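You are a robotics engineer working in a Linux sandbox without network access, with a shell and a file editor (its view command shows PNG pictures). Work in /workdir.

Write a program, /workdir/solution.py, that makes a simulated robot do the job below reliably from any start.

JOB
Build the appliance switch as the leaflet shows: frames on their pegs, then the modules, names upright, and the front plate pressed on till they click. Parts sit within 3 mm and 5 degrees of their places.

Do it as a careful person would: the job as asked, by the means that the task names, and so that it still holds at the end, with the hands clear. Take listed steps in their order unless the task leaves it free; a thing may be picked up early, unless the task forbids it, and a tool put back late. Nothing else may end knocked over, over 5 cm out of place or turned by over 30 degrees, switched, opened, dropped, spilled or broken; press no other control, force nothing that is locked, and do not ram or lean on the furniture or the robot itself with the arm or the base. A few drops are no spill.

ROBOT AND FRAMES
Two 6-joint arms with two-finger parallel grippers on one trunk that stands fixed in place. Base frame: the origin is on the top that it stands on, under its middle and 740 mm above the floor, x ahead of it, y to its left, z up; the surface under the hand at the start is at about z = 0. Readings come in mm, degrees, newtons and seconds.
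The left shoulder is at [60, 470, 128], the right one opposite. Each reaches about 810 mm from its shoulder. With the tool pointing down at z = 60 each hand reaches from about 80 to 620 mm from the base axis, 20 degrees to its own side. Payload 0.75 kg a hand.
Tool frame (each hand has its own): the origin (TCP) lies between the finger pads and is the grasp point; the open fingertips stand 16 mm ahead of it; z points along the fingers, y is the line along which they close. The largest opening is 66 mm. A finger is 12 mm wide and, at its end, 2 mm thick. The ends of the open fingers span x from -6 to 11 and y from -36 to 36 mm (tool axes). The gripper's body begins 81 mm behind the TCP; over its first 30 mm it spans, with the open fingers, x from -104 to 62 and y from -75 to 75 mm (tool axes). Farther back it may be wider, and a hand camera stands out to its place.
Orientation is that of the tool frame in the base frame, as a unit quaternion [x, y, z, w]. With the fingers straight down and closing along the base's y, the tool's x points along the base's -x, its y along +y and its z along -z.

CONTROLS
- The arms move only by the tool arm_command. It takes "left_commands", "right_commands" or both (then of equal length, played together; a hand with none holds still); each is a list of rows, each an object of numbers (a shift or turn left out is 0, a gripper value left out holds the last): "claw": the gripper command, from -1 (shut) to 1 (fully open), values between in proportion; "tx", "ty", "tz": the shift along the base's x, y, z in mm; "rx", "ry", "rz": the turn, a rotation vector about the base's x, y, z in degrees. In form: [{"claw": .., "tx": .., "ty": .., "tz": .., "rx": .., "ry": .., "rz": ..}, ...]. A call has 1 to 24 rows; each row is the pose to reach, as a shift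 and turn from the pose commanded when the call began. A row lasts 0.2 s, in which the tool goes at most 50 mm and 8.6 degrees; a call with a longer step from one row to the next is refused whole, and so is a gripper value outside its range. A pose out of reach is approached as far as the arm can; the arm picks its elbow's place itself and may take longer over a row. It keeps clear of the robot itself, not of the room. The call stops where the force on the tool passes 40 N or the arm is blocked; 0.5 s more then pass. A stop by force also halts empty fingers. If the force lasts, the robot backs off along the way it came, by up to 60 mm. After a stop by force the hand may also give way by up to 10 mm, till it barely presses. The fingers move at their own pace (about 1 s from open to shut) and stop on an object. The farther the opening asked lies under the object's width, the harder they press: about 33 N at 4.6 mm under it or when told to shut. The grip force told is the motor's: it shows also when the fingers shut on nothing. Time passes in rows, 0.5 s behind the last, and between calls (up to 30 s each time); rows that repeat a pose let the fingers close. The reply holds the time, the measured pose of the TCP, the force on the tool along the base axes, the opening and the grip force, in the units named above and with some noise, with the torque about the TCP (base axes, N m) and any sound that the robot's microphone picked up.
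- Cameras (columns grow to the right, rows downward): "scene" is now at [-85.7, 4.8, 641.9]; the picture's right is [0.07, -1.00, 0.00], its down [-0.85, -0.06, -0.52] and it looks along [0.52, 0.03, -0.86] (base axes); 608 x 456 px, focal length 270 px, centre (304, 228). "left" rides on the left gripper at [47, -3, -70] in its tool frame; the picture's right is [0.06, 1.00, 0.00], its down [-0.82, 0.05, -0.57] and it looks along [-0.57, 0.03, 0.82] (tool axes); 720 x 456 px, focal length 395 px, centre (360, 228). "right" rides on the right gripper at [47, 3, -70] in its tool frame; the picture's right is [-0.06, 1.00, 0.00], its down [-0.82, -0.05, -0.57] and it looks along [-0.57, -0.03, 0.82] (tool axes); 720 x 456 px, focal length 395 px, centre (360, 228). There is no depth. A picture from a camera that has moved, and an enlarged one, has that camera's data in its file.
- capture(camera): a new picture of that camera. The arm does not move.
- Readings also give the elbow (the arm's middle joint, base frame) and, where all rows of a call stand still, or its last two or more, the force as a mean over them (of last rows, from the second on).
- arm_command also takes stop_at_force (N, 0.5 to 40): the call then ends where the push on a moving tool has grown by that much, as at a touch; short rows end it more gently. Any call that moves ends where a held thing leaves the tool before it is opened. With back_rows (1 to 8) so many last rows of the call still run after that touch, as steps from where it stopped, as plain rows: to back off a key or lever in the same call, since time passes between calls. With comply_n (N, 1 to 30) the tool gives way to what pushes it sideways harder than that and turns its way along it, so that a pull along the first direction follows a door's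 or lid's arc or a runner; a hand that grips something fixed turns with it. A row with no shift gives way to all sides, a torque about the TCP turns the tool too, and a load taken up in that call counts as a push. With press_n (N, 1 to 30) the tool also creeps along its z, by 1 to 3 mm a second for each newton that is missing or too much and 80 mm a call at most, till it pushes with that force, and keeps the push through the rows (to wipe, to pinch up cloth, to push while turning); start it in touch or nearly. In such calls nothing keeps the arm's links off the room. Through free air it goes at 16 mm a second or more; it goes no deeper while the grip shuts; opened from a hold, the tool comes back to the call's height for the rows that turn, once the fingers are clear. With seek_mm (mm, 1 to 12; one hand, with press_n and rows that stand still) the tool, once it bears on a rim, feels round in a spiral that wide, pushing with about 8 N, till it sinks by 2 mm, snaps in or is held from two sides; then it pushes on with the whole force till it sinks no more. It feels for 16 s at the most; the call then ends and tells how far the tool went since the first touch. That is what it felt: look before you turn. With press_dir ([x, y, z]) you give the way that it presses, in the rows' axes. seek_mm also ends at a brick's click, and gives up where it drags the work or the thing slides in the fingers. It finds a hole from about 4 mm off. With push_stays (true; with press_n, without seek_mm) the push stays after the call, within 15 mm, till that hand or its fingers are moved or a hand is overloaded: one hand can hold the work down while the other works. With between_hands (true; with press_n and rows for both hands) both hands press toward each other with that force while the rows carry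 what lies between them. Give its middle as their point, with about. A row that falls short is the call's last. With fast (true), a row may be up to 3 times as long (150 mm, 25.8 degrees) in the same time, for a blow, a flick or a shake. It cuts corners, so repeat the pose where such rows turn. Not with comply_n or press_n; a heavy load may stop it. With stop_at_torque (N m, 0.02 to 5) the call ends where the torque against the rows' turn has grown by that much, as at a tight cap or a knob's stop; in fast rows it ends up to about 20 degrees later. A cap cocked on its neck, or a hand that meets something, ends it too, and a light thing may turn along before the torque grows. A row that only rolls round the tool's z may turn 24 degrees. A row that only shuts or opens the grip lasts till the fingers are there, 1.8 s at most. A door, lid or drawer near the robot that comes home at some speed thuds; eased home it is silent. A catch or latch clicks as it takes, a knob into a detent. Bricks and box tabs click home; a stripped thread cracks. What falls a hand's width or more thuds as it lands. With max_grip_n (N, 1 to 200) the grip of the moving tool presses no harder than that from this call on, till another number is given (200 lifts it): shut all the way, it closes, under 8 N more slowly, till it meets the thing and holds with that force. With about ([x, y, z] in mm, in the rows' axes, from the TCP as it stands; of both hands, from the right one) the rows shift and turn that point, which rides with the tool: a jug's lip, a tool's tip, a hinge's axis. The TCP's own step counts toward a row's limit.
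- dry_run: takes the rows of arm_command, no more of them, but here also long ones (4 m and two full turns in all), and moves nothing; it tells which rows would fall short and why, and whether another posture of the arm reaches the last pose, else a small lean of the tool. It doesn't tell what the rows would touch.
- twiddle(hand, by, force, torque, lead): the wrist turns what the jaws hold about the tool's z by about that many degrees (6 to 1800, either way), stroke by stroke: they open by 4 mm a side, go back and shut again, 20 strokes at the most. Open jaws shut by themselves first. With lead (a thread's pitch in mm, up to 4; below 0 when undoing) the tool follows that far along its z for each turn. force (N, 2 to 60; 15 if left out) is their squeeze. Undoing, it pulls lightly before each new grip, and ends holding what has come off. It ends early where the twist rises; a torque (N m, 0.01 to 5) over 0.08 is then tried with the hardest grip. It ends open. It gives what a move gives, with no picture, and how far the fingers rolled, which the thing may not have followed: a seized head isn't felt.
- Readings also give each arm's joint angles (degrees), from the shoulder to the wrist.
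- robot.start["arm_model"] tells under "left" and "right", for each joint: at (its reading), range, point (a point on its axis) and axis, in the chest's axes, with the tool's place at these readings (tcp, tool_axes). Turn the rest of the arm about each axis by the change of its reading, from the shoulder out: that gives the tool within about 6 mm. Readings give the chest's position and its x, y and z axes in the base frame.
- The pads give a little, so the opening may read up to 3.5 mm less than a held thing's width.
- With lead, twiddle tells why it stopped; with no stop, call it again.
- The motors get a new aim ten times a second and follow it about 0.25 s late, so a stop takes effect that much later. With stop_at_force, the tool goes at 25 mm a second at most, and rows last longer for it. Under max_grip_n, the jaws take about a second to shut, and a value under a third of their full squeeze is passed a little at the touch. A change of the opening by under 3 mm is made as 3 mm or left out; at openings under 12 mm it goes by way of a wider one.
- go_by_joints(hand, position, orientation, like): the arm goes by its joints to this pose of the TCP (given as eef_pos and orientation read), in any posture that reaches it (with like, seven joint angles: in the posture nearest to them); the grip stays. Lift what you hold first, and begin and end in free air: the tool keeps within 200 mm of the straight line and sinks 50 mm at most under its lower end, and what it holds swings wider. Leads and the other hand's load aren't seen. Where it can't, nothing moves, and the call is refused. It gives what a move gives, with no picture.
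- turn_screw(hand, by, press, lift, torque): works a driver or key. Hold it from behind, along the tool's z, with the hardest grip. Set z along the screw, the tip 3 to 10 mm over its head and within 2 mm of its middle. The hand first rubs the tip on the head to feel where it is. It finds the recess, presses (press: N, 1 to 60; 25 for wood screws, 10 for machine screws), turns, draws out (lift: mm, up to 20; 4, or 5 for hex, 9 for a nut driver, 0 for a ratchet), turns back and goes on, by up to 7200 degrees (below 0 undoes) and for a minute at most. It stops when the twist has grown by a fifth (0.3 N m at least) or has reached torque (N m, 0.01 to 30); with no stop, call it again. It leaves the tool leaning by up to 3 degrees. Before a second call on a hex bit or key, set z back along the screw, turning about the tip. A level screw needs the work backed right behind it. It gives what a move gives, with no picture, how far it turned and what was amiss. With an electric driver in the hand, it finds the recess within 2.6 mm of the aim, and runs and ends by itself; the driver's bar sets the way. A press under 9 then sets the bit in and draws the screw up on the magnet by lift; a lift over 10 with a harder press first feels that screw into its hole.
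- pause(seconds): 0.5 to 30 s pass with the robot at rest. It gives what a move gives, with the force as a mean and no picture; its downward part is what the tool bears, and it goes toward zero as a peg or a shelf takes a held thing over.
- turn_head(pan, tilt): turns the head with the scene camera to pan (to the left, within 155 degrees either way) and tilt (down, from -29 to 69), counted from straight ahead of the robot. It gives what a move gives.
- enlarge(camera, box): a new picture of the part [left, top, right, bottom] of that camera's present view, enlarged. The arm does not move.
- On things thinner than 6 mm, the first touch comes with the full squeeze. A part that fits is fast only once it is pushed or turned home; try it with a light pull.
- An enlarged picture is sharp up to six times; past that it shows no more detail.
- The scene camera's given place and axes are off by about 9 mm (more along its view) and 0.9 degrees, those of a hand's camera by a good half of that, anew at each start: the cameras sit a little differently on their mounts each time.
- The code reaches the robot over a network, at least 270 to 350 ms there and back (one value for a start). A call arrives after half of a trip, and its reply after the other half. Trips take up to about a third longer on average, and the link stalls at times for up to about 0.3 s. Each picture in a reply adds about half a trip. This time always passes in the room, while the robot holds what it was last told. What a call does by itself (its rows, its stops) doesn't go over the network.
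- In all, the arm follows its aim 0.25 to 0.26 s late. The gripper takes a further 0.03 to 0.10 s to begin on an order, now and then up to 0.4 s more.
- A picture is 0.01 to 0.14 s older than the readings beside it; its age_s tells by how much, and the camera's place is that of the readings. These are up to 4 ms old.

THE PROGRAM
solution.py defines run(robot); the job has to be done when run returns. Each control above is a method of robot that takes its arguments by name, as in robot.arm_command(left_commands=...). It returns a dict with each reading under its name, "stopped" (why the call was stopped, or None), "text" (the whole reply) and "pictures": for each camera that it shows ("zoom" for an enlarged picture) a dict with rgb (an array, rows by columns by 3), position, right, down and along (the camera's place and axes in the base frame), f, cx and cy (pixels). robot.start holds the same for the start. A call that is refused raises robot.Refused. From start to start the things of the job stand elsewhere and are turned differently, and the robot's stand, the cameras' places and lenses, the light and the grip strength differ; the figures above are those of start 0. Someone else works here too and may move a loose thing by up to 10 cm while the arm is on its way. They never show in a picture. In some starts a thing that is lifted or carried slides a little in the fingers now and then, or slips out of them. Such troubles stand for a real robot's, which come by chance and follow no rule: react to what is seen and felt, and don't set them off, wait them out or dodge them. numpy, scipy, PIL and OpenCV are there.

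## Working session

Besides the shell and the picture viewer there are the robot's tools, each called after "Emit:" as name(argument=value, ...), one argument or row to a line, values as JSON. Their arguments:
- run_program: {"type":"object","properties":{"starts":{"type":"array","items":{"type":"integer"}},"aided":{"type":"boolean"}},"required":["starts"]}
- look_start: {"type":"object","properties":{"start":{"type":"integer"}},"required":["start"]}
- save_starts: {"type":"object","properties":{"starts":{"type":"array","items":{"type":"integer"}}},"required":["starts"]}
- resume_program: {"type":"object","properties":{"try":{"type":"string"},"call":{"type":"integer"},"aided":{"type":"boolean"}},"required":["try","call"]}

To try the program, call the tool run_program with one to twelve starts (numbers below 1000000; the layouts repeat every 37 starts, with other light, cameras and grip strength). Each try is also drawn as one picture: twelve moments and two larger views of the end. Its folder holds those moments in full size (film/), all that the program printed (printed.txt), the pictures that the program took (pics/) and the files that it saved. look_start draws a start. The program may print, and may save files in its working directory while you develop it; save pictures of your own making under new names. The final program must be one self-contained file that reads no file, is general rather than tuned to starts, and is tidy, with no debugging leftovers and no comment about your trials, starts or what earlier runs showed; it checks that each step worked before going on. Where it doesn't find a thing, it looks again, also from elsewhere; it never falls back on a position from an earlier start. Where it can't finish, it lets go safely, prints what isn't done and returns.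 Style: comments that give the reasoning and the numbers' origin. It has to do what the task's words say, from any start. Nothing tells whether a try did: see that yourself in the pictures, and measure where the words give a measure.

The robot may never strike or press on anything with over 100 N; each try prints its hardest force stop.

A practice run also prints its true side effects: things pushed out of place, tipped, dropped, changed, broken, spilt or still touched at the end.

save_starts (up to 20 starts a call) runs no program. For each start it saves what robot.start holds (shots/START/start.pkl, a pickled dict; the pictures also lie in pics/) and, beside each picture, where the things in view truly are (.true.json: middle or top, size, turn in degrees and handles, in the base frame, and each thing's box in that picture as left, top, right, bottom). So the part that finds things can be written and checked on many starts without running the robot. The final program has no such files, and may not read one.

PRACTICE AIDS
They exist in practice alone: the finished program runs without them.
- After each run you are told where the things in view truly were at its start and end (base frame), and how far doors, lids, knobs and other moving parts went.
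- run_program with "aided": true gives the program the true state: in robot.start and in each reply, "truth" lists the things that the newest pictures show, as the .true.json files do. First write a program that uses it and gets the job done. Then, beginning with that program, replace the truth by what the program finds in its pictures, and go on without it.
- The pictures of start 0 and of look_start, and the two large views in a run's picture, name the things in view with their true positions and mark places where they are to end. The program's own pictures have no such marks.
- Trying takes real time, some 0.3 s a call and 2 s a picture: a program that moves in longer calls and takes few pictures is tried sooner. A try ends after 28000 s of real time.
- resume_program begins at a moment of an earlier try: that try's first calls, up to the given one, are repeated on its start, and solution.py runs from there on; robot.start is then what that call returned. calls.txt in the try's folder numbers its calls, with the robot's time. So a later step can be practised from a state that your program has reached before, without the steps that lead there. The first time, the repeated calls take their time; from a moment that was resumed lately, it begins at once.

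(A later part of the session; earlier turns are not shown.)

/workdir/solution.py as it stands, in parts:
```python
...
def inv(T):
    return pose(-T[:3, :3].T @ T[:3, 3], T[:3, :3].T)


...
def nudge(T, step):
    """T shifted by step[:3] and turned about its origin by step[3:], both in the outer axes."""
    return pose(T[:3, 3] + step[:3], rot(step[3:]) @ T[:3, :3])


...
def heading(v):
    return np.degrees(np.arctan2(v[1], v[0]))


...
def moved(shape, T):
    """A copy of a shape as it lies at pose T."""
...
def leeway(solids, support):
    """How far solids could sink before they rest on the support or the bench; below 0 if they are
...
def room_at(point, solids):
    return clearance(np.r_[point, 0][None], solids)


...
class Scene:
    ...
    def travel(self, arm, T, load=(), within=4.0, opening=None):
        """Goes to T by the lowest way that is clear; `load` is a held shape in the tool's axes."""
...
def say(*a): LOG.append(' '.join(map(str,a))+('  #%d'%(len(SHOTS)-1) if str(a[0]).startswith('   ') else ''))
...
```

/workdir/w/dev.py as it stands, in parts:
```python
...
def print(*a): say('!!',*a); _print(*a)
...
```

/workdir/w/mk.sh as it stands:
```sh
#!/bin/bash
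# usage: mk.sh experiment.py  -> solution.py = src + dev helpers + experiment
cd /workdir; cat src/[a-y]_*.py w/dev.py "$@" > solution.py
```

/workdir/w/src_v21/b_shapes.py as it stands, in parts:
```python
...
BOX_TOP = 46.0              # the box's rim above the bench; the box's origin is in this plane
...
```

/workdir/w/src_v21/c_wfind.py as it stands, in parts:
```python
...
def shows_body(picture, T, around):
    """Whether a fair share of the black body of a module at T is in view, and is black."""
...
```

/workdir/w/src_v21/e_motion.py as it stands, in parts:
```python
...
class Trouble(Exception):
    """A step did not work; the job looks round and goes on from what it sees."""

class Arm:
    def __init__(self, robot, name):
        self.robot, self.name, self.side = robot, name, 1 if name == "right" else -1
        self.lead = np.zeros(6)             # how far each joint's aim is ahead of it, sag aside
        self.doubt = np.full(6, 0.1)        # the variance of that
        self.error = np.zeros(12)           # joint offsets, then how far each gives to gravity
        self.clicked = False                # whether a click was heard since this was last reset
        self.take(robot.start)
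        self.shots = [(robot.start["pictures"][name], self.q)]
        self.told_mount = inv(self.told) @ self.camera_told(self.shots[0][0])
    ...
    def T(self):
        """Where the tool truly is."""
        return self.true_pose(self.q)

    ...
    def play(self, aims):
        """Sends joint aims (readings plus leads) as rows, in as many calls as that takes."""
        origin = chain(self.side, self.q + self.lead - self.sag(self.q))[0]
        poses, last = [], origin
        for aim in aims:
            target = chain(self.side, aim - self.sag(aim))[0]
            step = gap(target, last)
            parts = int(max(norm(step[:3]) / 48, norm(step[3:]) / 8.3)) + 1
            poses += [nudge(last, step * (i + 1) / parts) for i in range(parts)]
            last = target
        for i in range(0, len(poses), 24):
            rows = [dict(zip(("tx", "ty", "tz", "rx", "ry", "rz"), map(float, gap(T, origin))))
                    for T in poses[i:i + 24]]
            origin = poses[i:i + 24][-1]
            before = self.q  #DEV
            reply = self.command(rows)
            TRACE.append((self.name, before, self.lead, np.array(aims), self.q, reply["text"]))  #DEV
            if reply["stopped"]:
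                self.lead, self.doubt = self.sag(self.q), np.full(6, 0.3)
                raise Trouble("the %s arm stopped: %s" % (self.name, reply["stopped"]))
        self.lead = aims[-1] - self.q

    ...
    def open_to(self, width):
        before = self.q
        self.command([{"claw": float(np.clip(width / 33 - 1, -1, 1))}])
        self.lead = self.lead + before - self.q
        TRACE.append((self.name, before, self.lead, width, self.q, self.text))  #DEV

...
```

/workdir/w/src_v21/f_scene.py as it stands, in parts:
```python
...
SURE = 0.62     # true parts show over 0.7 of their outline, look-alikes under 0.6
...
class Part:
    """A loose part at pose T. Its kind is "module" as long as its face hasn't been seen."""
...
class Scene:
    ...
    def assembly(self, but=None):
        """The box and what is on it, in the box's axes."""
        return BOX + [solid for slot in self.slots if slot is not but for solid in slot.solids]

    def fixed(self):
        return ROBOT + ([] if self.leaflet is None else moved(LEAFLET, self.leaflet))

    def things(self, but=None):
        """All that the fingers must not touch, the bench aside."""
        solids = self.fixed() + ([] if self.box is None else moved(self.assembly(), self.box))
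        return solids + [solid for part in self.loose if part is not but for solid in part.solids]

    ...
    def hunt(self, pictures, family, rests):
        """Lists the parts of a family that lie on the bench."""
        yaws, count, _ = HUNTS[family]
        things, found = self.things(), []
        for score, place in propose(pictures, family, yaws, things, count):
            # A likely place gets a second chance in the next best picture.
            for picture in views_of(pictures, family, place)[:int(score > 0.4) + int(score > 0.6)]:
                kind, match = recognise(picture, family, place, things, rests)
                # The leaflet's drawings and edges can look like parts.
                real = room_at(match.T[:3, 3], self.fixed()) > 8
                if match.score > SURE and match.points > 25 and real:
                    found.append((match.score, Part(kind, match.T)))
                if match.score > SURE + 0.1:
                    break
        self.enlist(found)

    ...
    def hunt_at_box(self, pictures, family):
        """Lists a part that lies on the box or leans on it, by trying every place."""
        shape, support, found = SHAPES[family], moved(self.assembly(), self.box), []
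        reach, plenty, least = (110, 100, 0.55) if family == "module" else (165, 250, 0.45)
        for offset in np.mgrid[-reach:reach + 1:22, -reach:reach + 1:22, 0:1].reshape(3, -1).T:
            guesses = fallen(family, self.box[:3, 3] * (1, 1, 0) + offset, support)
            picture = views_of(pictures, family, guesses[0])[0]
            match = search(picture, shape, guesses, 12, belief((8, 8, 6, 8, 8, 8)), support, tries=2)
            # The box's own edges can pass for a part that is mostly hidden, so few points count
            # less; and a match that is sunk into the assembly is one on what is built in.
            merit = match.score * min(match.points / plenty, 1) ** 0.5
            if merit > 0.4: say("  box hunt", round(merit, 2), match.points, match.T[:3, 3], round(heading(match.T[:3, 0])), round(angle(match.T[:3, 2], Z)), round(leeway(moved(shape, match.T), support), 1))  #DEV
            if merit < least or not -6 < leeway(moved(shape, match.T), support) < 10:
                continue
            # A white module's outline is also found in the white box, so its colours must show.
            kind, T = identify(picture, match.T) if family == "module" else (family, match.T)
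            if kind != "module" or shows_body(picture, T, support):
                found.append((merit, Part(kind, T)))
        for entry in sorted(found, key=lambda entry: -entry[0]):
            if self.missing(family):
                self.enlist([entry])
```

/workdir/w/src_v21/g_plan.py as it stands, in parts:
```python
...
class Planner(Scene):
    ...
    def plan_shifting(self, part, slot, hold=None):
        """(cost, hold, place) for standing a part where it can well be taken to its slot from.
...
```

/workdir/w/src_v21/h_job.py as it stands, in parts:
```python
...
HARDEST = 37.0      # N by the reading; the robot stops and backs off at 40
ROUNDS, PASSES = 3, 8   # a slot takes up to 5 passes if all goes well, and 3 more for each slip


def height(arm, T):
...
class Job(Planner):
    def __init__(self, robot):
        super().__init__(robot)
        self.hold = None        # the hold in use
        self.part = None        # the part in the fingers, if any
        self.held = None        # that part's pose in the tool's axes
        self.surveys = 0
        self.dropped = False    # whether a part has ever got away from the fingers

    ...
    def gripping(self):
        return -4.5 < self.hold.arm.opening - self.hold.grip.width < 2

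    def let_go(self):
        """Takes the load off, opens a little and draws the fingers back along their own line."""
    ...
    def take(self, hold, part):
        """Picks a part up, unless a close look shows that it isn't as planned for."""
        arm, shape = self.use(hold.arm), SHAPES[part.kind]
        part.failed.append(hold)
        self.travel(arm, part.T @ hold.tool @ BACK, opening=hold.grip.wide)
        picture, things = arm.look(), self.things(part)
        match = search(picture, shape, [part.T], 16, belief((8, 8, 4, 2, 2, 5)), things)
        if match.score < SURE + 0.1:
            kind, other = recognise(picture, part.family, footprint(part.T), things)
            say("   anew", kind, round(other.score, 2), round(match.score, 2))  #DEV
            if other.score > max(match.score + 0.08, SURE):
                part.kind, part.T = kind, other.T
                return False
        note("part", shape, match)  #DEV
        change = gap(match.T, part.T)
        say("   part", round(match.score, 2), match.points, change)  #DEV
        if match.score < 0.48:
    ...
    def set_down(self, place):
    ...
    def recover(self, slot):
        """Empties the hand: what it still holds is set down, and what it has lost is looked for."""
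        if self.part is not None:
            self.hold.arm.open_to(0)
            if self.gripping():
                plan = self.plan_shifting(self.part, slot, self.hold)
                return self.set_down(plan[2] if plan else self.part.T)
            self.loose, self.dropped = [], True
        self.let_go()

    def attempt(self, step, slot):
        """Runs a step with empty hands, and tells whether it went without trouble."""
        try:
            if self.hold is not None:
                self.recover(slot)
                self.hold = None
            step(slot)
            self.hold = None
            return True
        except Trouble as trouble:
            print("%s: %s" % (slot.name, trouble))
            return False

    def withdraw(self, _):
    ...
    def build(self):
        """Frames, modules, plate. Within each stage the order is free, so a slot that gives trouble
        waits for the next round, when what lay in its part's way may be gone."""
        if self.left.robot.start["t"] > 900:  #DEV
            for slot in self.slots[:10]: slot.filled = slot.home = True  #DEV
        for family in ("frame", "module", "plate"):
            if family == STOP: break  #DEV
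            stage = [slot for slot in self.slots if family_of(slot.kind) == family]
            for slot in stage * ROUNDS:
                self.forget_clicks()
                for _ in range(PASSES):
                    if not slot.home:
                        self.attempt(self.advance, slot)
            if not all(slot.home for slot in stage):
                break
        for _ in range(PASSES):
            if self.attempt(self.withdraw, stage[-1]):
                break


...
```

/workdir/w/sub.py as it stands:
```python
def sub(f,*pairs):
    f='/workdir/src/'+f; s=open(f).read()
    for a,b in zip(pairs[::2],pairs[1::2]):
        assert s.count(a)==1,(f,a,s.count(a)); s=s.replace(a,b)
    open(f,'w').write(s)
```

View /workdir/w/a.png

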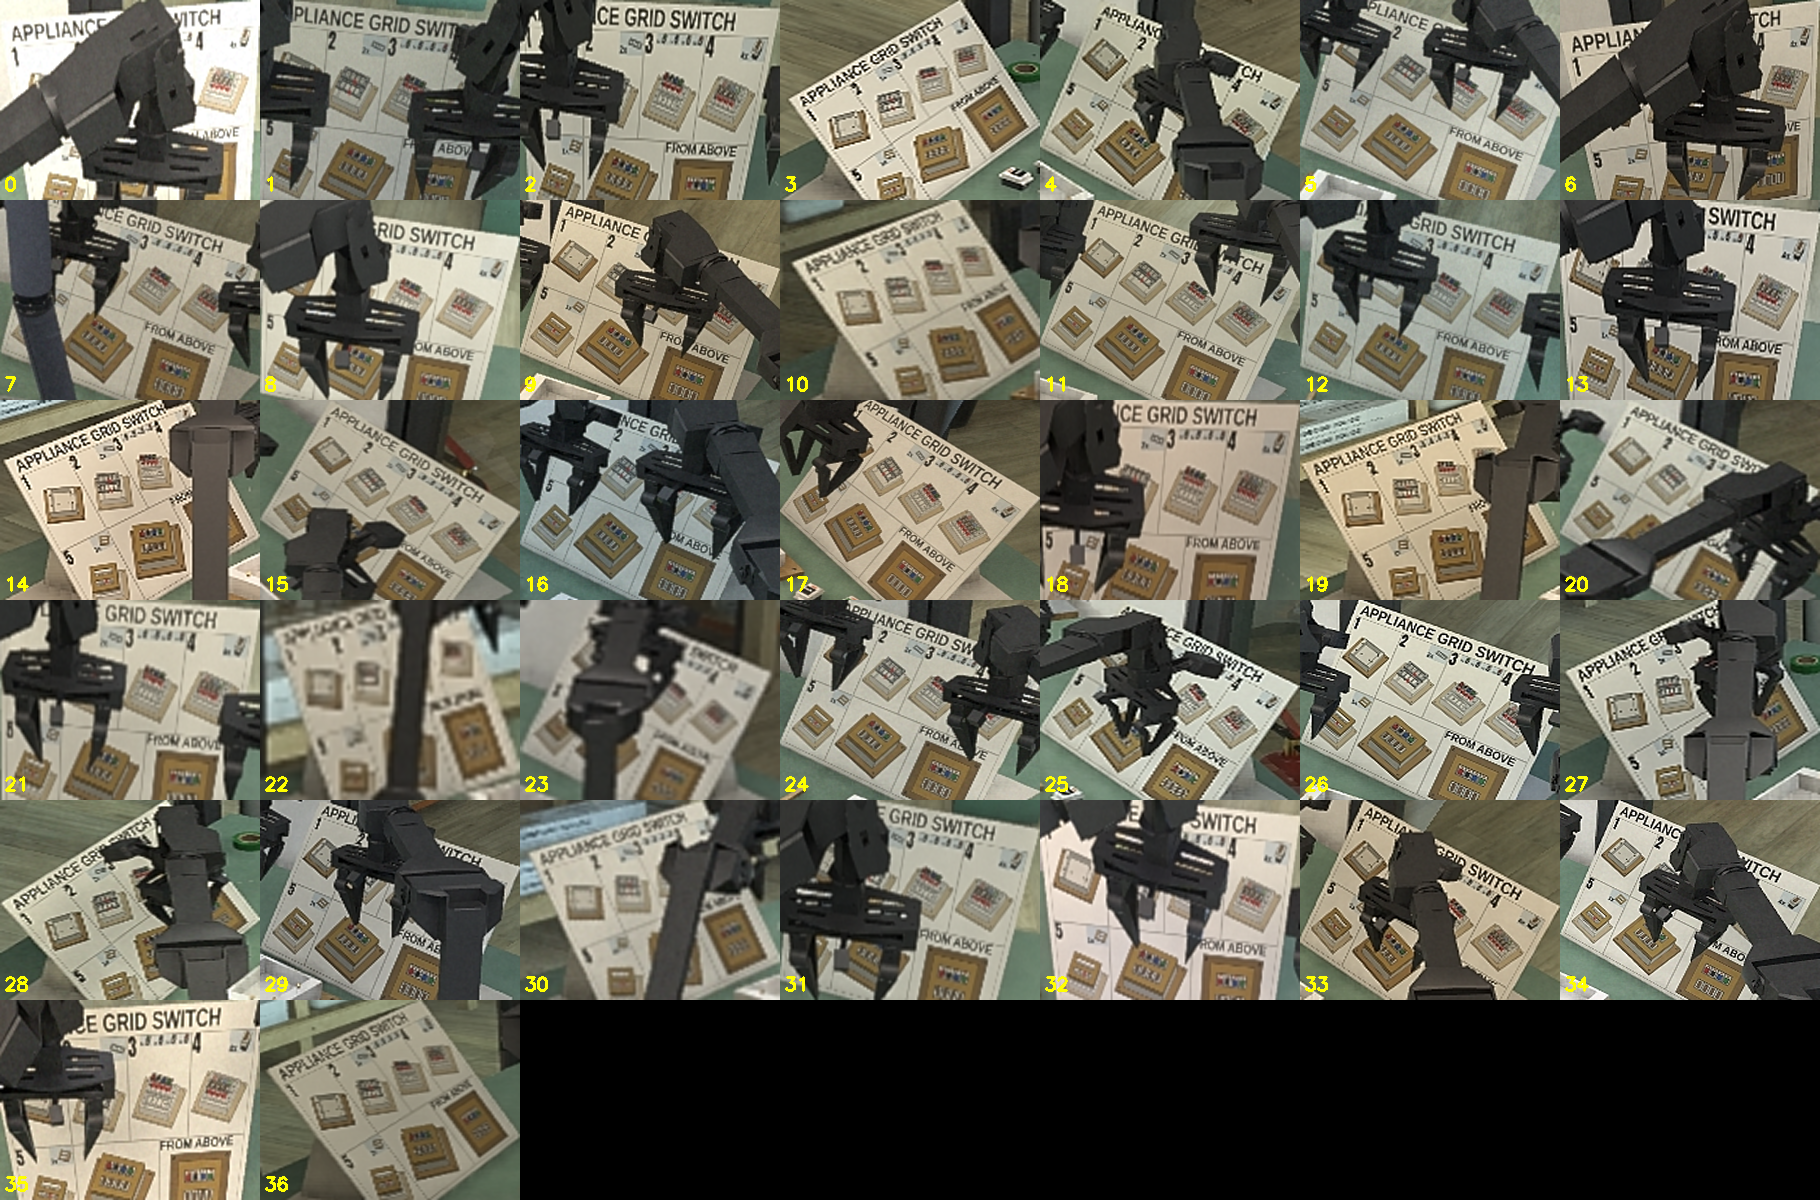

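```bash
cd /workdir && cat > w/e1.py <<'E'
exec(open('/workdir/w/sub.py').read())
sub('e_motion.py',
'''class Arm:
    def __init__''','''class Knock(Trouble):
    """A move was stopped by the force on the tool."""


class Arm:
    def __init__''',
'''                raise Trouble("the %s arm stopped: %s" % (self.name, reply["stopped"]))''',
'''                kind = Knock if "force" in reply["stopped"] else Trouble
                raise kind("the %s arm %s" % (self.name, reply["stopped"]))''')
sub('h_job.py',
'''        if match.score < SURE + 0.1:
            kind, other''','''        if match.score < SURE + 0.1 and part.T[2, 3] < BOX_TOP:
            kind, other''',
'''3 more for each slip
''','''3 more for each slip
KNOCKS = 3          # after so many force stops the job is left: something unseen is in the way
''',
'''        self.surveys = 0
''','''        self.surveys = self.knocks = 0
''',
'''        """Empties the hand: what it still holds is set down, and what it has lost is looked for."""
        if self.part is not None:
            self.hold.arm.open_to(0)
            if self.gripping():
                plan = self.plan_shifting(self.part, slot, self.hold)
                return self.set_down(plan[2] if plan else self.part.T)
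            self.loose, self.dropped = [], True
        self.let_go()
''','''        """Empties the hand. After trouble with a load things aren't as listed, so the list goes."""
        if self.part is None:
            return self.let_go()
        self.hold.arm.open_to(0)
        if self.gripping():
            plan = self.plan_shifting(self.part, slot, self.hold)
            self.set_down(plan[2] if plan else self.part.T)
            self.loose = []
        else:
            self.loose, self.dropped = [], True
            self.let_go()
''',
'''            print("%s: %s" % (slot.name, trouble))
''','''            print("%s: %s" % (slot.name, trouble))
            self.knocks += isinstance(trouble, Knock) and not slot.filled
''',
'''                    if not slot.home:
                        self.attempt''','''                    if not slot.home and self.knocks < KNOCKS:
                        self.attempt''')
sub('f_scene.py',
'''            if kind != "module" or shows_body(picture, T, support):
                found.append((merit, Part(kind, T)))''','''            if any(slot.kind == kind and not slot.filled for slot in self.slots):
                found.append((merit, Part(kind, T)))
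            elif shows_body(picture, T, support):
                found.append((merit, Part("module", T)))''')
E
python3 w/e1.py; grep -h "arm stopped" runs/0*/log.txt | sed 's/.*arm stopped: //' | sed 's/row [0-9]*/row N/; s/at [0-9]* N/at X N/' | sort | uniq -c; cat w/x_dropframe.py
```

```text
      1 stopped in row N (left hand): the force on the tool passed its limit at X N (the readings are from after the stop); the commanded pose is now the measured one
      8 stopped in row N (left hand): the held thing left the tool; the commanded pose is now the measured one
     52 stopped in row N (right hand): the force on the tool passed its limit at X N (the readings are from after the stop); the commanded pose is now the measured one
      1 stopped in row N (right hand): the held thing left the tool; the commanded pose is now the measured one
STOP="red switch"; DONE=set()
def sabotage(job,slot,goal):
    if slot.name in DONE: return
    DONE.add(slot.name); arm=job.hold.arm; rng=np.random.default_rng(int(abs(job.box[0,3])*1e4)+len(DONE))
    T=nudge(goal,np.r_[rng.uniform(-50,30),rng.uniform(-10,120),45,0,0,rng.uniform(-30,30)])
    job.travel(arm,T@inv(job.held),job.load); arm.open_to(66); say("DROP",T[:3,3],heading(T[:3,0])); raise Trouble("test drop")
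```

```bash
cd /workdir && cat > w/x_dropplate.py <<'E'
DONE=[]
def sabotage(job,slot,goal):
    if slot.kind!="plate" or len(DONE)>=3: return
    off=[(-20,95,40,0,0,20),(5,25,35,0,0,12),(-10,150,40,0,0,-20)][len(DONE)]
    DONE.append(1); arm=job.hold.arm
    T=nudge(goal,np.array(off,float))
    job.travel(arm,T@inv(job.held),job.load); arm.open_to(44); say("DROP",T[:3,3],heading(T[:3,0]),len(SHOTS)); raise Trouble("test drop")
E
bash w/mk.sh w/x_dropplate.py && python3 -c "import ast;ast.parse(open('solution.py').read())"; ls runs | grep 015; ls runs/015_start1
```

```text
015_start1
015_start12
015_start2
015_start35
calls.txt
film.png
log.pkl
log.txt
printed.txt
solution.py
```

Emit:
resume_program(
  try="015_start1",
  call=675,
  aided=true,
)

```text
refused: try: one of 021_start61, 021_start69, 021_start64, 022_start0, 023_start64, 023_start62, 023_start63, 023_start66, 024_start62, 024_start66, 024_start63, 024_start64
```

```bash
cd /workdir && for r in 021_start61 021_start69; do grep -n "^front plate" runs/$r/log.txt | cut -c1-200; tail -n 1 runs/$r/calls.txt | cut -c1-200; grep -n "snap" runs/$r/calls.txt | tail -n 2 | cut -c1-200; done; head -n 5 runs/021_start61/calls.txt | cut -c1-200; tail -n 50 runs/021_start61/calls.txt | cut -c1-110
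```

```text
348:front plate : plate [256.1 477.8  -1.2] direct (0.4, 'left', 0, 0) shift None call 505 shot 97
657 1382.8 s arm_command
361:front plate : plate [411.8 531.6   0.4] direct (0.8, 'left', 0, 0) shift None call 552 shot 102
713 1441.3 s arm_command
1 4.4 s arm_command
2 7.1 s arm_command
3 7.5 s capture
4 10.5 s arm_command
5 10.9 s capture
608 1278.8 s arm_command
609 1281.0 s arm_command
610 1282.3 s arm_command
611 1284.5 s arm_command
612 1286.4 s arm_command
613 1286.7 s capture
614 1289.4 s arm_command
615 1294.1 s arm_command
616 1295.6 s arm_command
617 1296.0 s capture
618 1300.5 s arm_command
619 1302.0 s arm_command
620 1303.5 s arm_command
621 1303.8 s capture
622 1308.0 s arm_command
623 1309.5 s arm_command
624 1310.9 s arm_command
625 1312.5 s arm_command
626 1314.0 s arm_command
627 1315.5 s arm_command
628 1317.7 s arm_command
629 1319.2 s arm_command
630 1321.3 s arm_command
631 1323.3 s arm_command
632 1323.7 s capture
633 1327.3 s arm_command
634 1333.1 s arm_command
635 1335.0 s arm_command
636 1335.4 s capture
637 1339.5 s arm_command
638 1342.1 s arm_command
639 1343.5 s arm_command
640 1344.9 s arm_command
641 1347.0 s arm_command
642 1349.2 s arm_command
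643 1351.3 s arm_command
644 1353.3 s arm_command
645 1355.4 s arm_command
646 1357.4 s arm_command
647 1359.5 s arm_command
648 1361.6 s arm_command
649 1363.7 s arm_command
650 1365.8 s arm_command
651 1367.8 s arm_command
652 1370.1 s arm_command
653 1372.2 s arm_command
654 1374.1 s arm_command
655 1375.8 s arm_command
656 1376.1 s capture
657 1382.8 s arm_command
```

Emit:
resume_program(
  try="021_start61",
  call=603,
  aided=true,
)

```text
start 61: the program ran to its end; ended at 2072 s after 382 calls; force stops 0; side effects: none; picture: runs/025_start61/film.png
truly, at the start (base frame, mm): grid frame middle [160.0, 281.0, 4.0], turned -77.0 degrees; grid frame middle [244.0, 231.0, 12.0], turned -89.0 degrees; red switch module middle [426.0, -230.0, 20.0], turned -97.0 degrees; fuse module middle [217.0, -106.0, 18.0], turned -72.0 degrees; black switch module middle [343.0, -121.0, 12.0], turned 65.0 degrees; fuse module middle [242.0, -157.0, 18.0], turned -93.0 degrees; blue switch module middle [373.0, -323.0, 12.0], turned -49.0 degrees; fuse module middle [184.0, -225.0, 18.0], turned -78.0 degrees; green switch module middle [443.0, -127.0, 20.0], turned -62.0 degrees; fuse module middle [215.0, -311.0, 18.0], turned -125.0 degrees; brass front plate middle [263.0, 478.0, 8.0], turned -65.0 degrees; grid switch leaflet middle [546.0, 139.0, 133.0], turned -98.0 degrees
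truly, at the end (base frame, mm): grid frame middle [260.0, 40.0, 50.0], turned -90.0 degrees; grid frame middle [320.0, 40.0, 50.0], turned -90.0 degrees; red switch module middle [319.0, 77.0, 52.0], turned -90.0 degrees; fuse module middle [261.0, 77.0, 50.0], turned -90.0 degrees; green switch module middle [320.0, 2.0, 52.0], turned -90.0 degrees; fuse module middle [261.0, 2.0, 51.0], turned -91.0 degrees; brass front plate middle [292.0, 70.0, 66.0], turned -83.0 degrees; grid switch leaflet middle [546.0, 139.0, 133.0], turned -98.0 degrees
front plate: test drop
front plate: test drop
front plate: no hold was found for the plate
front plate: no hold was found for the plate
front plate: no hold was found for the plate
front plate: no hold was found for the plate
front plate: no hold was found for the plate
front plate: no hold was found for the plate
front plate: no hold was found for the plate
front plate: no hold was found for the plate
front plate: no hold was found for the plate
Not done: front plate
```

```bash
cd /workdir && grep -v "box hunt" runs/025_start61/log.txt | cut -c1-170 | head -60; ls runs/025_start61/film
```

```text
box [287.3  39.1  46. ] -89.19111790915898 n 6 [-0.8 -0.4  0.5  2.1  0.7 -3.2 -0.   0.3  0.1 -2.4 -0.6  0. ] [ 1.6 -0.   0.3 -3.1 -1.3  1.7  0.   0.1  0.1  0.5  0.2  0. ]
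leaflet 0.9283942165267866 [448. 152.] -98.0
  found plate [257.2 479.8  -0.5] 115 0 0.87
front plate : plate [257.2 479.8  -0.5] direct (0.8, 'left', 0, -6) shift None call 22 shot 19
   part 0.79 478 [ 2.8 -2.5  0.   0.1 -0.1 -0.2]  #19
     at grasp [-0.2 -0.3  0.7 -0.1 -0.1 -0.2] F [-0.3, -1.8, 0.7] o39.8 c29 
     shut [-0.2 -0.4  0.6 -0.   0.  -0.1] F [0.6, -1.5, 1.8] o23.9 c30 
   held 0.77 [-0.5 -0.   0.7 -0.   0.2 -0.2]  #20
  travel lacks 11.7
DROP [267.3 134.1  86. ] 110.80888209084102 21
!! front plate: test drop
  found plate [271.3 120.8  37.1] 106 30 0.76
front plate : plate [271.3 120.8  37.1] direct (7.1, 'left', 0, -12) shift (7.4, 'left', 24.8, 0, -24, array([124., 224.]), 120) call 61 shot 36
   part 0.75 469 [ 3.2 -2.3  0.9 -0.3 -0.4 -0.2]  #36
     at grasp [-0.3 -1.5  1.1 -0.5  0.  -0.1] F [-2.4, 3.0, 0.7] o40.6 c71 
     shut [-0.  -1.1  1.  -0.4 -0.   0. ] F [-2.2, 3.1, 0.1] o23.9 c72 
   held 0.77 [-2.5 -0.   0.8  0.2 -0.2  0.3]  #37
DROP [292.3  64.1  81. ] 102.80888209084102 38
!! front plate: test drop
  found plate [263.9  10.3   8. ] 1 4 0.8
front plate : plate [263.9  10.3   8. ] direct None shift None call 97 shot 50
!! front plate: no hold was found for the plate
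  found plate [320.7  73.7   4.6] 98 11 0.75
front plate : plate [320.7  73.7   4.6] direct None shift None call 111 shot 62
!! front plate: no hold was found for the plate
  found plate [265.   11.3  -3.4] 1 2 0.78
front plate : plate [265.   11.3  -3.4] direct None shift None call 125 shot 73
!! front plate: no hold was found for the plate
  found plate [269.6  11.1   6.2] 91 4 0.81
front plate : plate [269.6  11.1   6.2] direct None shift None call 139 shot 85
!! front plate: no hold was found for the plate
  found plate [321.4  74.3   3.3] 98 11 0.76
front plate : plate [321.4  74.3   3.3] direct None shift None call 153 shot 97
!! front plate: no hold was found for the plate
  found plate [265.3  11.   -5.8] 1 2 0.78
front plate : plate [265.3  11.   -5.8] direct None shift None call 167 shot 108
!! front plate: no hold was found for the plate
  found plate [304.2  13.5   0.6] 91 5 0.88
front plate : plate [304.2  13.5   0.6] direct None shift None call 181 shot 120
!! front plate: no hold was found for the plate
  found plate [265.8  14.3   0.7] 91 0 0.78
front plate : plate [265.8  14.3   0.7] direct None shift None call 195 shot 132
!! front plate: no hold was found for the plate
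  found plate [265.1  11.8  -1.7] 1 4 0.78
front plate : plate [265.1  11.8  -1.7] direct None shift None call 209 shot 143
!! front plate: no hold was found for the plate
  found plate [307.3  12.4   3.2] 1 4 0.7
00_0s.png
01_53s.png
02_130s.png
03_186s.png
04_309s.png
05_483s.png
06_742s.png
07_966s.png
08_1191s.png
09_1393s.png
10_1718s.png
11_2072s.png
```

View /workdir/runs/025_start61/film.png

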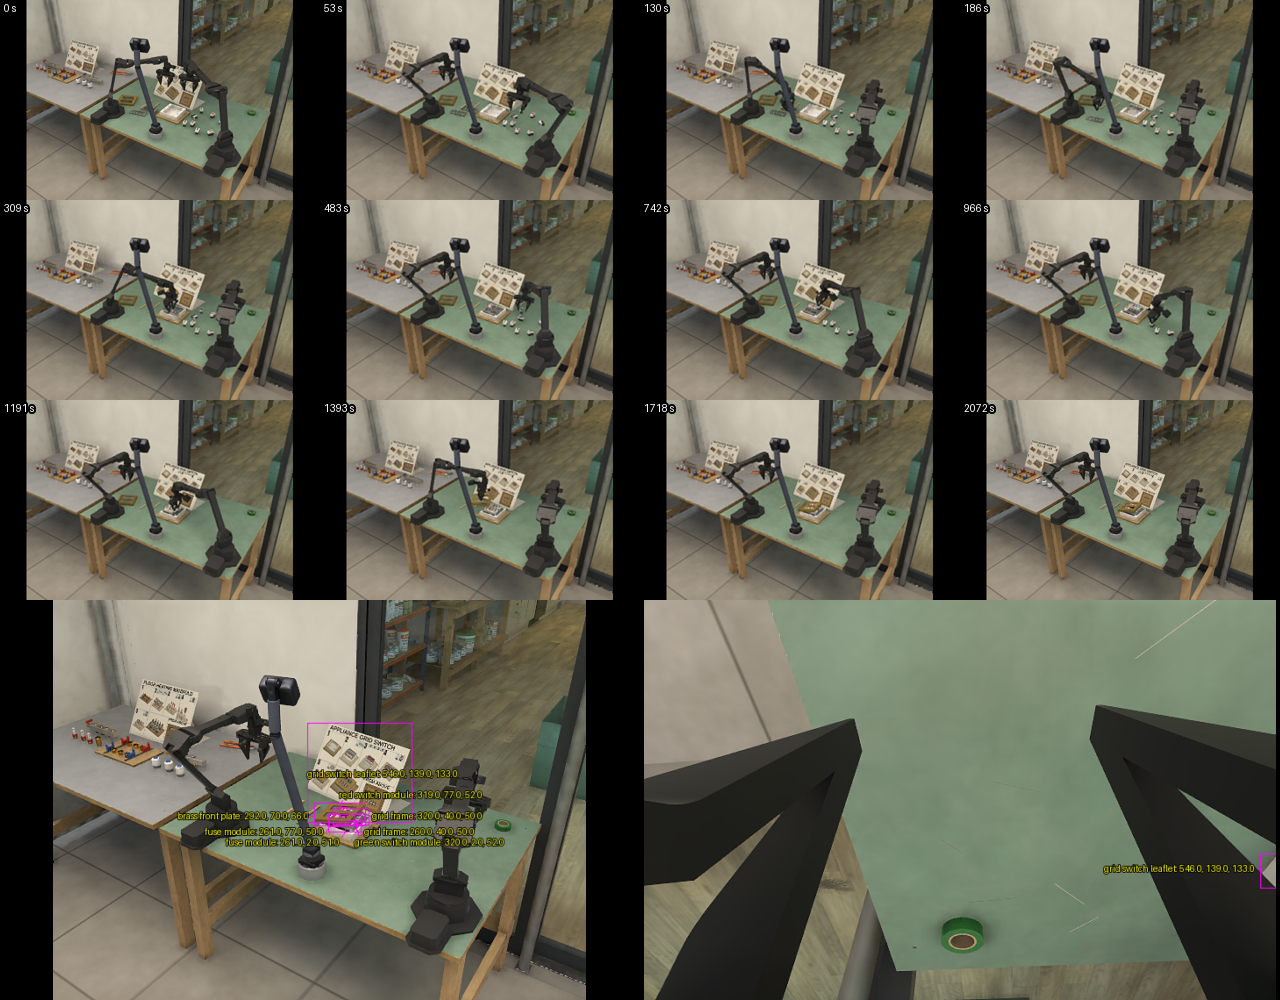

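```bash
cd /workdir && cat > w/e2.py <<'E'
exec(open('/workdir/w/sub.py').read())
sub('f_scene.py',
'''        things, found = self.things(), []
        for score, place in propose''','''        things, support, found = self.things(), moved(self.assembly(), self.box), []
        for score, place in propose''',
'''                # The leaflet's drawings and edges can look like parts.
                real = room_at(match.T[:3, 3], self.fixed()) > 8
                if match.score > SURE and match.points > 25 and real:
                    found.append((match.score, Part(kind, match.T)))
                if match.score > SURE + 0.1:
                    break
''','''                if match.score < SURE or match.points <= 25:
                    continue
                # The leaflet's drawings and the box's edges can look like parts that lie in them.
                part = Part(kind, match.T)
                if room_at(part.T[:3, 3], self.fixed()) > 8 and leeway(part.solids, support) > -20:
                    found.append((match.score, part))
                if match.score > SURE + 0.1:
                    break
''')
E
python3 w/e2.py; bash w/mk.sh w/x_dropplate.py && python3 -c "import ast;ast.parse(open('solution.py').read())"
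```

```text
(no output)
```

Emit:
resume_program(
  try="021_start61",
  call=603,
  aided=true,
)

```text
start 61: the program ran to its end; ended at 2652 s after 511 calls; force stops 0; side effects: none; picture: runs/026_start61/film.png
truly, at the start (base frame, mm): grid frame middle [160.0, 281.0, 4.0], turned -77.0 degrees; grid frame middle [244.0, 231.0, 12.0], turned -89.0 degrees; red switch module middle [426.0, -230.0, 20.0], turned -97.0 degrees; fuse module middle [217.0, -106.0, 18.0], turned -72.0 degrees; black switch module middle [343.0, -121.0, 12.0], turned 65.0 degrees; fuse module middle [242.0, -157.0, 18.0], turned -93.0 degrees; blue switch module middle [373.0, -323.0, 12.0], turned -49.0 degrees; fuse module middle [184.0, -225.0, 18.0], turned -78.0 degrees; green switch module middle [443.0, -127.0, 20.0], turned -62.0 degrees; fuse module middle [215.0, -311.0, 18.0], turned -125.0 degrees; brass front plate middle [263.0, 478.0, 8.0], turned -65.0 degrees; grid switch leaflet middle [546.0, 139.0, 133.0], turned -98.0 degrees
truly, at the end (base frame, mm): grid frame middle [260.0, 40.0, 50.0], turned -90.0 degrees; grid frame middle [320.0, 40.0, 50.0], turned -90.0 degrees; red switch module middle [319.0, 77.0, 52.0], turned -90.0 degrees; fuse module middle [261.0, 78.0, 51.0], turned -90.0 degrees; black switch module middle [319.0, 52.0, 53.0], turned -90.0 degrees; fuse module middle [260.0, 52.0, 51.0], turned -90.0 degrees; blue switch module middle [319.0, 27.0, 53.0], turned -90.0 degrees; fuse module middle [260.0, 27.0, 51.0], turned -90.0 degrees; green switch module middle [320.0, 2.0, 52.0], turned -90.0 degrees; fuse module middle [260.0, 2.0, 51.0], turned -91.0 degrees; brass front plate middle [293.0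, 64.0, 67.0], turned -79.0 degrees; grid switch leaflet middle [546.0, 139.0, 133.0], turned -98.0 degrees
front plate: test drop
front plate: the left arm stopped in row 6 (left hand): the held thing left the tool; the commanded pose is now the measured one
front plate: test drop
front plate: the plate is no longer where it was
front plate: the plate is no longer where it was
front plate: the plate is no longer where it was
front plate: the plate is no longer where it was
front plate: the plate is no longer where it was
front plate: the plate is no longer where it was
front plate: the plate is no longer where it was
front plate: the plate is no longer where it was
Not done: front plate
```

```bash
cd /workdir && grep -v "box hunt" runs/026_start61/log.txt | cut -c1-170 | head -70; grep "box hunt" runs/026_start61/log.txt | head -40
```

```text
box [287.8  39.3  46. ] -89.03066283469614 n 6 [-0.9 -0.3  0.5  2.1  0.7 -3.1 -0.   0.2  0.1 -2.5 -0.5 -0. ] [ 1.5 -0.1  0.3 -3.1 -1.3  1.5  0.   0.1  0.1  0.5  0.2  0. ]
leaflet 0.9277225650264249 [448. 152.] -98.0
  found plate [257.  480.3  -0.7] 116 0 0.86
front plate : plate [257.  480.3  -0.7] direct (0.8, 'left', 0, -6) shift None call 22 shot 19
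   part 0.78 483 [ 2.5 -3.2 -0.1  0.1 -0.1 -0.2]  #19
     at grasp [-0.6 -0.3  0.7 -0.1  0.2 -0.3] F [-0.6, 0.8, 1.8] o39.8 c28 
     shut [-0.7  0.2  0.6  0.1  0.3 -0.3] F [3.4, -0.2, 3.8] o23.9 c29 
   held 0.77 [ 0.4 -0.1  0.5  0.1  0.5 -0.3]  #20
  travel lacks 11.7
DROP [267.8 134.3  86. ] 110.96933716530386 21
!! front plate: test drop
  found plate [269.4 121.2  36.3] 102 30 0.75
front plate : plate [269.4 121.2  36.3] direct (5.6, 'left', 0, -12) shift (6.2, 'left', 24.8, 0, -12, array([ 88., 152.]), -90) call 60 shot 36
   part 0.74 469 [ 3.  -2.6  0.9 -0.3 -0.4 -0.3]  #36
     at grasp [-0.6  0.2 -0.4 -0.   0.2  0. ] F [0.6, 0.2, 2.8] o40.6 c66 
     shut [-0.9 -0.9 -1.  -0.  -0.3 -0.3] F [2.3, -1.5, 2.5] o23.9 c67 
!! front plate: the left arm stopped in row 6 (left hand): the held thing left the tool; the commanded pose is now the measured one
  found plate [272.  121.6  36.3] 101 30 0.83
front plate : plate [272.  121.6  36.3] direct (5.3, 'left', 0, -12) shift (6.5, 'left', 24.8, 0, -12, array([304., 404.]), 180) call 94 shot 53
   part 0.74 471 [ 0.5 -2.3  1.2 -0.7  0.1 -0.1]  #53
     at grasp [ 0.3 -0.1  0.5 -0.3 -0.3 -0. ] F [0.7, -1.4, 2.8] o39.5 c102 
     shut [-0.6 -0.6 -0.1 -0.2 -0.1 -0.1] F [-0.5, 1.1, 5.2] o23.9 c103 
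   held 0.77 [-0.6  0.   0.6 -0.1 -0.5  0. ]  #54
DROP [292.8  64.3  81. ] 102.96933716530386 55
!! front plate: test drop
  found plate [362.1 -54.   30.6] 95 32 0.65
front plate : plate [362.1 -54.   30.6] direct (3.4, 'right', 180, -6) shift None call 133 shot 71
   anew plate 0.23 0.09  #71
   part 0.09 364 [ 4.4 10.8 -0.8  0.6 -0.9 -3.1]  #71
!! front plate: the plate is no longer where it was
  found plate [316.8 -54.9  37.3] 15 32 0.62
front plate : plate [316.8 -54.9  37.3] direct (4.9, 'right', 0, -6) shift None call 154 shot 87
   anew plate 0.07 0.1  #87
   part 0.1 432 [-5.2  7.6  1.3 -1.3  1.8 -2.7]  #87
!! front plate: the plate is no longer where it was
  found plate [322.1 -52.7  38.3] 20 32 0.77
front plate : plate [322.1 -52.7  38.3] direct (4.9, 'right', 0, -6) shift None call 176 shot 104
   anew plate 0.07 0.12  #104
   part 0.12 389 [-8.5  6.1  0.1 -1.8  0.8  0.2]  #104
!! front plate: the plate is no longer where it was
  found plate [341.6 -55.2  32.8] 13 32 0.73
front plate : plate [341.6 -55.2  32.8] direct (5.7, 'right', 0, -6) shift (5.5, 'right', 24.8, 0, -12, array([ 340., -172.]), -90) call 197 shot 121
   anew plate 0.15 0.11  #121
   part 0.11 450 [-18.5  11.5   1.8  -0.7   0.4   6.3]  #121
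!! front plate: the plate is no longer where it was
  found plate [321.6 -52.2  38.8] 20 32 0.77
front plate : plate [321.6 -52.2  38.8] direct (4.8, 'right', 0, -6) shift None call 218 shot 137
   anew plate 0.06 0.12  #137
   part 0.12 391 [-8.9  3.7  0.  -0.6  0.6  1.3]  #137
!! front plate: the plate is no longer where it was
  found plate [321.5 -51.8  38.9] 20 32 0.77
front plate : plate [321.5 -51.8  38.9] direct (4.9, 'right', 0, -6) shift None call 258 shot 170
   anew plate 0.05 0.11  #170
   part 0.11 392 [-7.9  5.5 -1.  -1.3  0.7  0.7]  #170
!! front plate: the plate is no longer where it was
  found plate [321.8 -52.3  38.4] 20 32 0.77
front plate : plate [321.8 -52.3  38.4] direct (4.9, 'right', 0, -6) shift None call 279 shot 186
   anew plate 0.05 0.12  #186
   part 0.12 393 [-7.8  1.3 -1.6 -1.3  0.6  0.5]  #186
!! front plate: the plate is no longer where it was
  found plate [321.9 -52.6  38.4] 20 32 0.77
front plate : plate [321.9 -52.6  38.4] direct (4.8, 'right', 0, -6) shift None call 301 shot 203
   anew plate 0.07 0.11  #203
   part 0.11 392 [-7.7  1.  -1.8 -1.3  0.7  0.7]  #203
!! front plate: the plate is no longer where it was
  box hunt 0.47 525 [259.4  16.8  55.5] 1 7 -1.0
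  box hunt 0.41 494 [258.6  61.   54.2] 1 8 -1.5
  box hunt 0.75 315 [269.4 121.2  36.3] 102 30 3.8
  box hunt 0.44 336 [270.7 110.6  42.6] 102 30 7.5
  box hunt 0.59 332 [264.2 114.6  45.2] 104 28 10.9
  box hunt 0.75 315 [269.6 121.3  36. ] 102 30 3.6
  box hunt 0.72 373 [271.9 122.6  36.9] 102 30 4.4
  box hunt 0.72 373 [271.9 122.6  36.9] 102 30 4.4
  box hunt 0.45 388 [276.5  98.9  49.7] 101 30 12.0
  box hunt 0.83 397 [272.  121.6  36.3] 101 30 3.8
  box hunt 0.83 397 [272.  121.6  36.3] 101 30 3.8
  box hunt 0.41 247 [244.2  50.   39.1] 104 23 -11.7
  box hunt 0.55 542 [290.6  62.6  60.6] 102 11 11.1
  box hunt 0.78 348 [296.4 -49.9  44.6] 13 32 10.7
  box hunt 0.67 566 [290.6  61.8  59.7] 102 11 10.2
  box hunt 0.7 339 [319.5 -30.2  52.3] 86 32 14.6
  box hunt 0.65 265 [362.1 -54.   30.6] 95 32 -2.9
  box hunt 0.72 264 [384.6 -52.2  27.7] 12 32 -6.3
  box hunt 0.44 525 [259.1  17.8  58.3] 1 7 2.9
  box hunt 0.47 394 [289.7  62.8  58.2] 102 9 8.4
  box hunt 0.67 396 [289.6  62.8  60. ] 102 11 10.5
  box hunt 0.66 396 [289.6  62.8  60. ] 102 11 10.5
  box hunt 0.49 447 [292.9  62.7  53.5] 12 6 -2.3
  box hunt 0.62 327 [316.8 -54.9  37.3] 15 32 2.9
  box hunt 0.4 360 [334.   69.6  41.7] 9 35 -3.9
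  box hunt 0.69 570 [290.3  61.7  60. ] 102 11 10.5
  box hunt 0.77 354 [322.1 -52.7  38.3] 20 32 4.3
  box hunt 0.7 335 [319.5 -32.   51.2] 86 32 14.3
  box hunt 0.72 263 [383.5 -52.2  27.8] 11 32 -5.8
  box hunt 0.42 252 [243.8  50.   39.4] 103 23 -10.8
  box hunt 0.48 532 [290.6  62.5  59.7] 102 11 10.1
  box hunt 0.54 539 [290.7  62.9  60.2] 102 11 10.9
  box hunt 0.66 560 [290.8  61.6  60.2] 102 11 10.8
  box hunt 0.71 338 [319.3 -29.8  52.3] 86 32 14.3
  box hunt 0.73 317 [341.6 -55.2  32.8] 13 32 -1.8
  box hunt 0.73 259 [384.2 -51.7  27.3] 13 32 -7.4
  box hunt 0.44 523 [259.2  17.8  58.2] 1 8 2.9
  box hunt 0.5 400 [289.6  62.6  58.8] 102 9 9.1
  box hunt 0.66 399 [289.5  62.6  60.2] 102 11 10.9
  box hunt 0.65 399 [289.5  62.6  60.2] 102 11 10.9
```

```bash
cd /workdir && for f in $(grep -l "left the tool\|not in the fingers" runs/0*/log.txt); do echo "== $f"; grep -v "box hunt" $f | grep -E "^(!!|far|near|front|red|black|blue|green|fuse|  found (frame|plate)|   held|   box)" | grep -B4 -A3 "left the tool\|not in the fingers" | cut -c1-110; done | head -120; cat w/t45.py
```

```text
== runs/015_start1/log.txt
   held 0.59 [ 0.3  0.1  0.1 -0.2  1.8 -0.5]  #96
   box 0.58 1278 [ 0.1 -0.4  0.6 -0.1 -0.6 -0.2]  #96
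   box 0.61 1588 [-0.  -0.4  0.3 -0.2 -0.6 -0.2]  #97
front plate : plate [332.  489.1  -0. ] direct (0.1, 'left', 180, 0) shift None call 577 shot 98
!! front plate: the left arm stopped: stopped in row 6 (left hand): the held thing left the tool; the commande
  found plate [331.5 491.2  -0.4] 97 0 0.8
front plate : plate [331.5 491.2  -0.4] direct (0.1, 'left', 180, 0) shift None call 605 shot 110
!! front plate: the left arm stopped: stopped in row 5 (left hand): the held thing left the tool; the commande
  found plate [329.  488.6   0.4] 97 0 0.76
  found frame [483.1 114.2  -0. ] 89 1 0.85
front plate : plate [329.  488.6   0.4] direct (0.1, 'left', 0, 0) shift None call 632 shot 123
   held 0.72 [ 0.7 -0.1 -1.6  0.3 -0.  -0. ]  #124
!! front plate: the left arm stopped: stopped in row 17 (left hand): the held thing left the tool; the command
  found frame [ 472.8 -170.6    6.6] 89 2 0.83
  found frame [481.1 114.8   5.8] 89 3 0.77
  found frame [524.3 155.8   2.6] 0 3 0.69
== runs/019_start48/log.txt
  found frame [109.7 210.6   0.2] 112 1 0.92
  found frame [290.6 218.1   7.2] 91 1 0.83
far frame : frame [290.6 218.1   7.2] direct (0.0, 'left', 180, 0) shift None call 23 shot 19
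   held 0.75 [ 0.6 -0.   0.6 -0.1  0.   0. ]  #20
!! far frame: the left arm stopped: stopped in row 5 (left hand): the held thing left the tool; the commanded 
  found plate [299.8 405.2   2. ] 125 0 0.86
  found frame [112.7 210.4  -1.1] 112 1 0.93
  found frame [286.9 220.6   5.6] 85 1 0.82
far frame : frame [286.9 220.6   5.6] direct (0.1, 'left', 180, 0) shift None call 50 shot 32
   held 0.73 [ 0.9 -0.1 -0.3  0.5  0.1 -0.2]  #33
!! far frame: the left arm stopped: stopped in row 4 (left hand): the held thing left the tool; the commanded 
  found plate [303.7 404.2   0.6] 125 1 0.85
  found frame [111.6 210.2   0.6] 112 2 0.93
  found frame [290.4 220.6   7.9] 85 0 0.84
== runs/019_start57/log.txt
   box 0.68 1059 [ 0.5  2.2  0.8 -0.2  1.  -0.2]  #75
   box 0.73 1173 [ 0.2  2.2  1.1  0.1  0.9 -0.3]  #76
front plate : plate [283.7 442.4  -0.5] direct (2.0, 'left', 0, 6) shift None call 387 shot 77
   held 0.81 [-0.2 -0.   0.3  0.1 -0.   0. ]  #78
!! front plate: the left arm stopped: stopped in row 6 (left hand): the held thing left the tool; the commande
  found plate [279.2 442.3  -0.1] 30 0 0.94
front plate : plate [279.2 442.3  -0.1] direct (2.0, 'left', 0, 6) shift None call 418 shot 90
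   held 0.81 [-0.5  0.1 -0.2 -0.3 -0.  -0. ]  #91
== runs/020_start42/log.txt
  found plate [297.4 399.2   2.1] 23 0 0.91
  found frame [285.  217.5   6.6] 90 1 0.8
far frame : frame [213.3  93.   30.4] direct (1.4, 'left', 0, -6) shift None call 52 shot 32
   held 0.71 [-1.9  0.1 -0.8  0.   0.2  0. ]  #33
!! far frame: the left arm stopped: stopped in row 11 (left hand): the held thing left the tool; the commanded
  found plate [299.2 398.7   1. ] 23 0 0.78
  found frame [286.1 216.6   7.7] 90 0 0.85
far frame : frame [271.2  -3.   47.6] direct (5.0, 'right', 180, -6) shift None call 83 shot 46
== runs/024_start63/log.txt
  found plate [332.8 386.2   0.8] 52 0 0.81
  found frame [145.3  96.8   1.4] 94 1 0.91
  found frame [293.1 147.5   8.8] 93 1 0.83
far frame : frame [293.1 147.5   8.8] direct (0.8, 'left', 0, 12) shift None call 23 shot 19
!! far frame: the left arm stopped: stopped in row 5 (left hand): the held thing left the tool; the commanded 
  found plate [333.1 385.6   1.4] 52 0 0.85
  found frame [145.7  97.1   0.4] 95 1 0.95
  found frame [294.1 149.3   7.3] 94 0 0.83
--
near frame : frame [145.7  97.1   0.4] direct (0.2, 'right', 180, 6) shift None call 79 shot 36
   held 0.79 [-1.5 -0.   0.   0.3 -0.4 -0. ]  #37
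   held 0.6 [ 0.3  0.1 -0.9 -0.1  0.9  0.1]  #38
   box 0.74 550 [ 0.2 -0.   0.3  0.1  0.1  0. ]  #38
!! near frame: the right arm stopped: stopped in row 7 (right hand): the held thing left the tool; the command
  found plate [330.1 386.3   0.7] 52 0 0.82
  found frame [261.3 -60.7  45. ] 90 1 0.66
near frame : frame [261.3 -60.7  45. ] direct None shift None call 120 shot 55
== runs/026_start61/log.txt
   held 0.77 [ 0.4 -0.1  0.5  0.1  0.5 -0.3]  #20
!! front plate: test drop
  found plate [269.4 121.2  36.3] 102 30 0.75
front plate : plate [269.4 121.2  36.3] direct (5.6, 'left', 0, -12) shift (6.2, 'left', 24.8, 0, -12, array([
!! front plate: the left arm stopped in row 6 (left hand): the held thing left the tool; the commanded pose is
  found plate [272.  121.6  36.3] 101 30 0.83
front plate : plate [272.  121.6  36.3] direct (5.3, 'left', 0, -12) shift (6.5, 'left', 24.8, 0, -12, array([
   held 0.77 [-0.6  0.   0.6 -0.1 -0.5  0. ]  #54
exec(open('/workdir/w/ld.py').read())
# run, first shot, last shot, filled slots, family
L=load(sys.argv[1]); S=Planner.__new__(Planner); S.slots=leaflet_steps(); S.loose=[]; S.box=L['box']; S.leaflet=L['leaflet']
for i in eval(sys.argv[3]): S.slots[i].filled=S.slots[i].home=True
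pics=[shotpic(L['shots'][i]) for i in eval(sys.argv[2])]
print(sys.argv[1:],'box',S.box[:3,3])
t0=time.time(); S.hunt_at_box(pics,sys.argv[4]); print(time.time()-t0)
```

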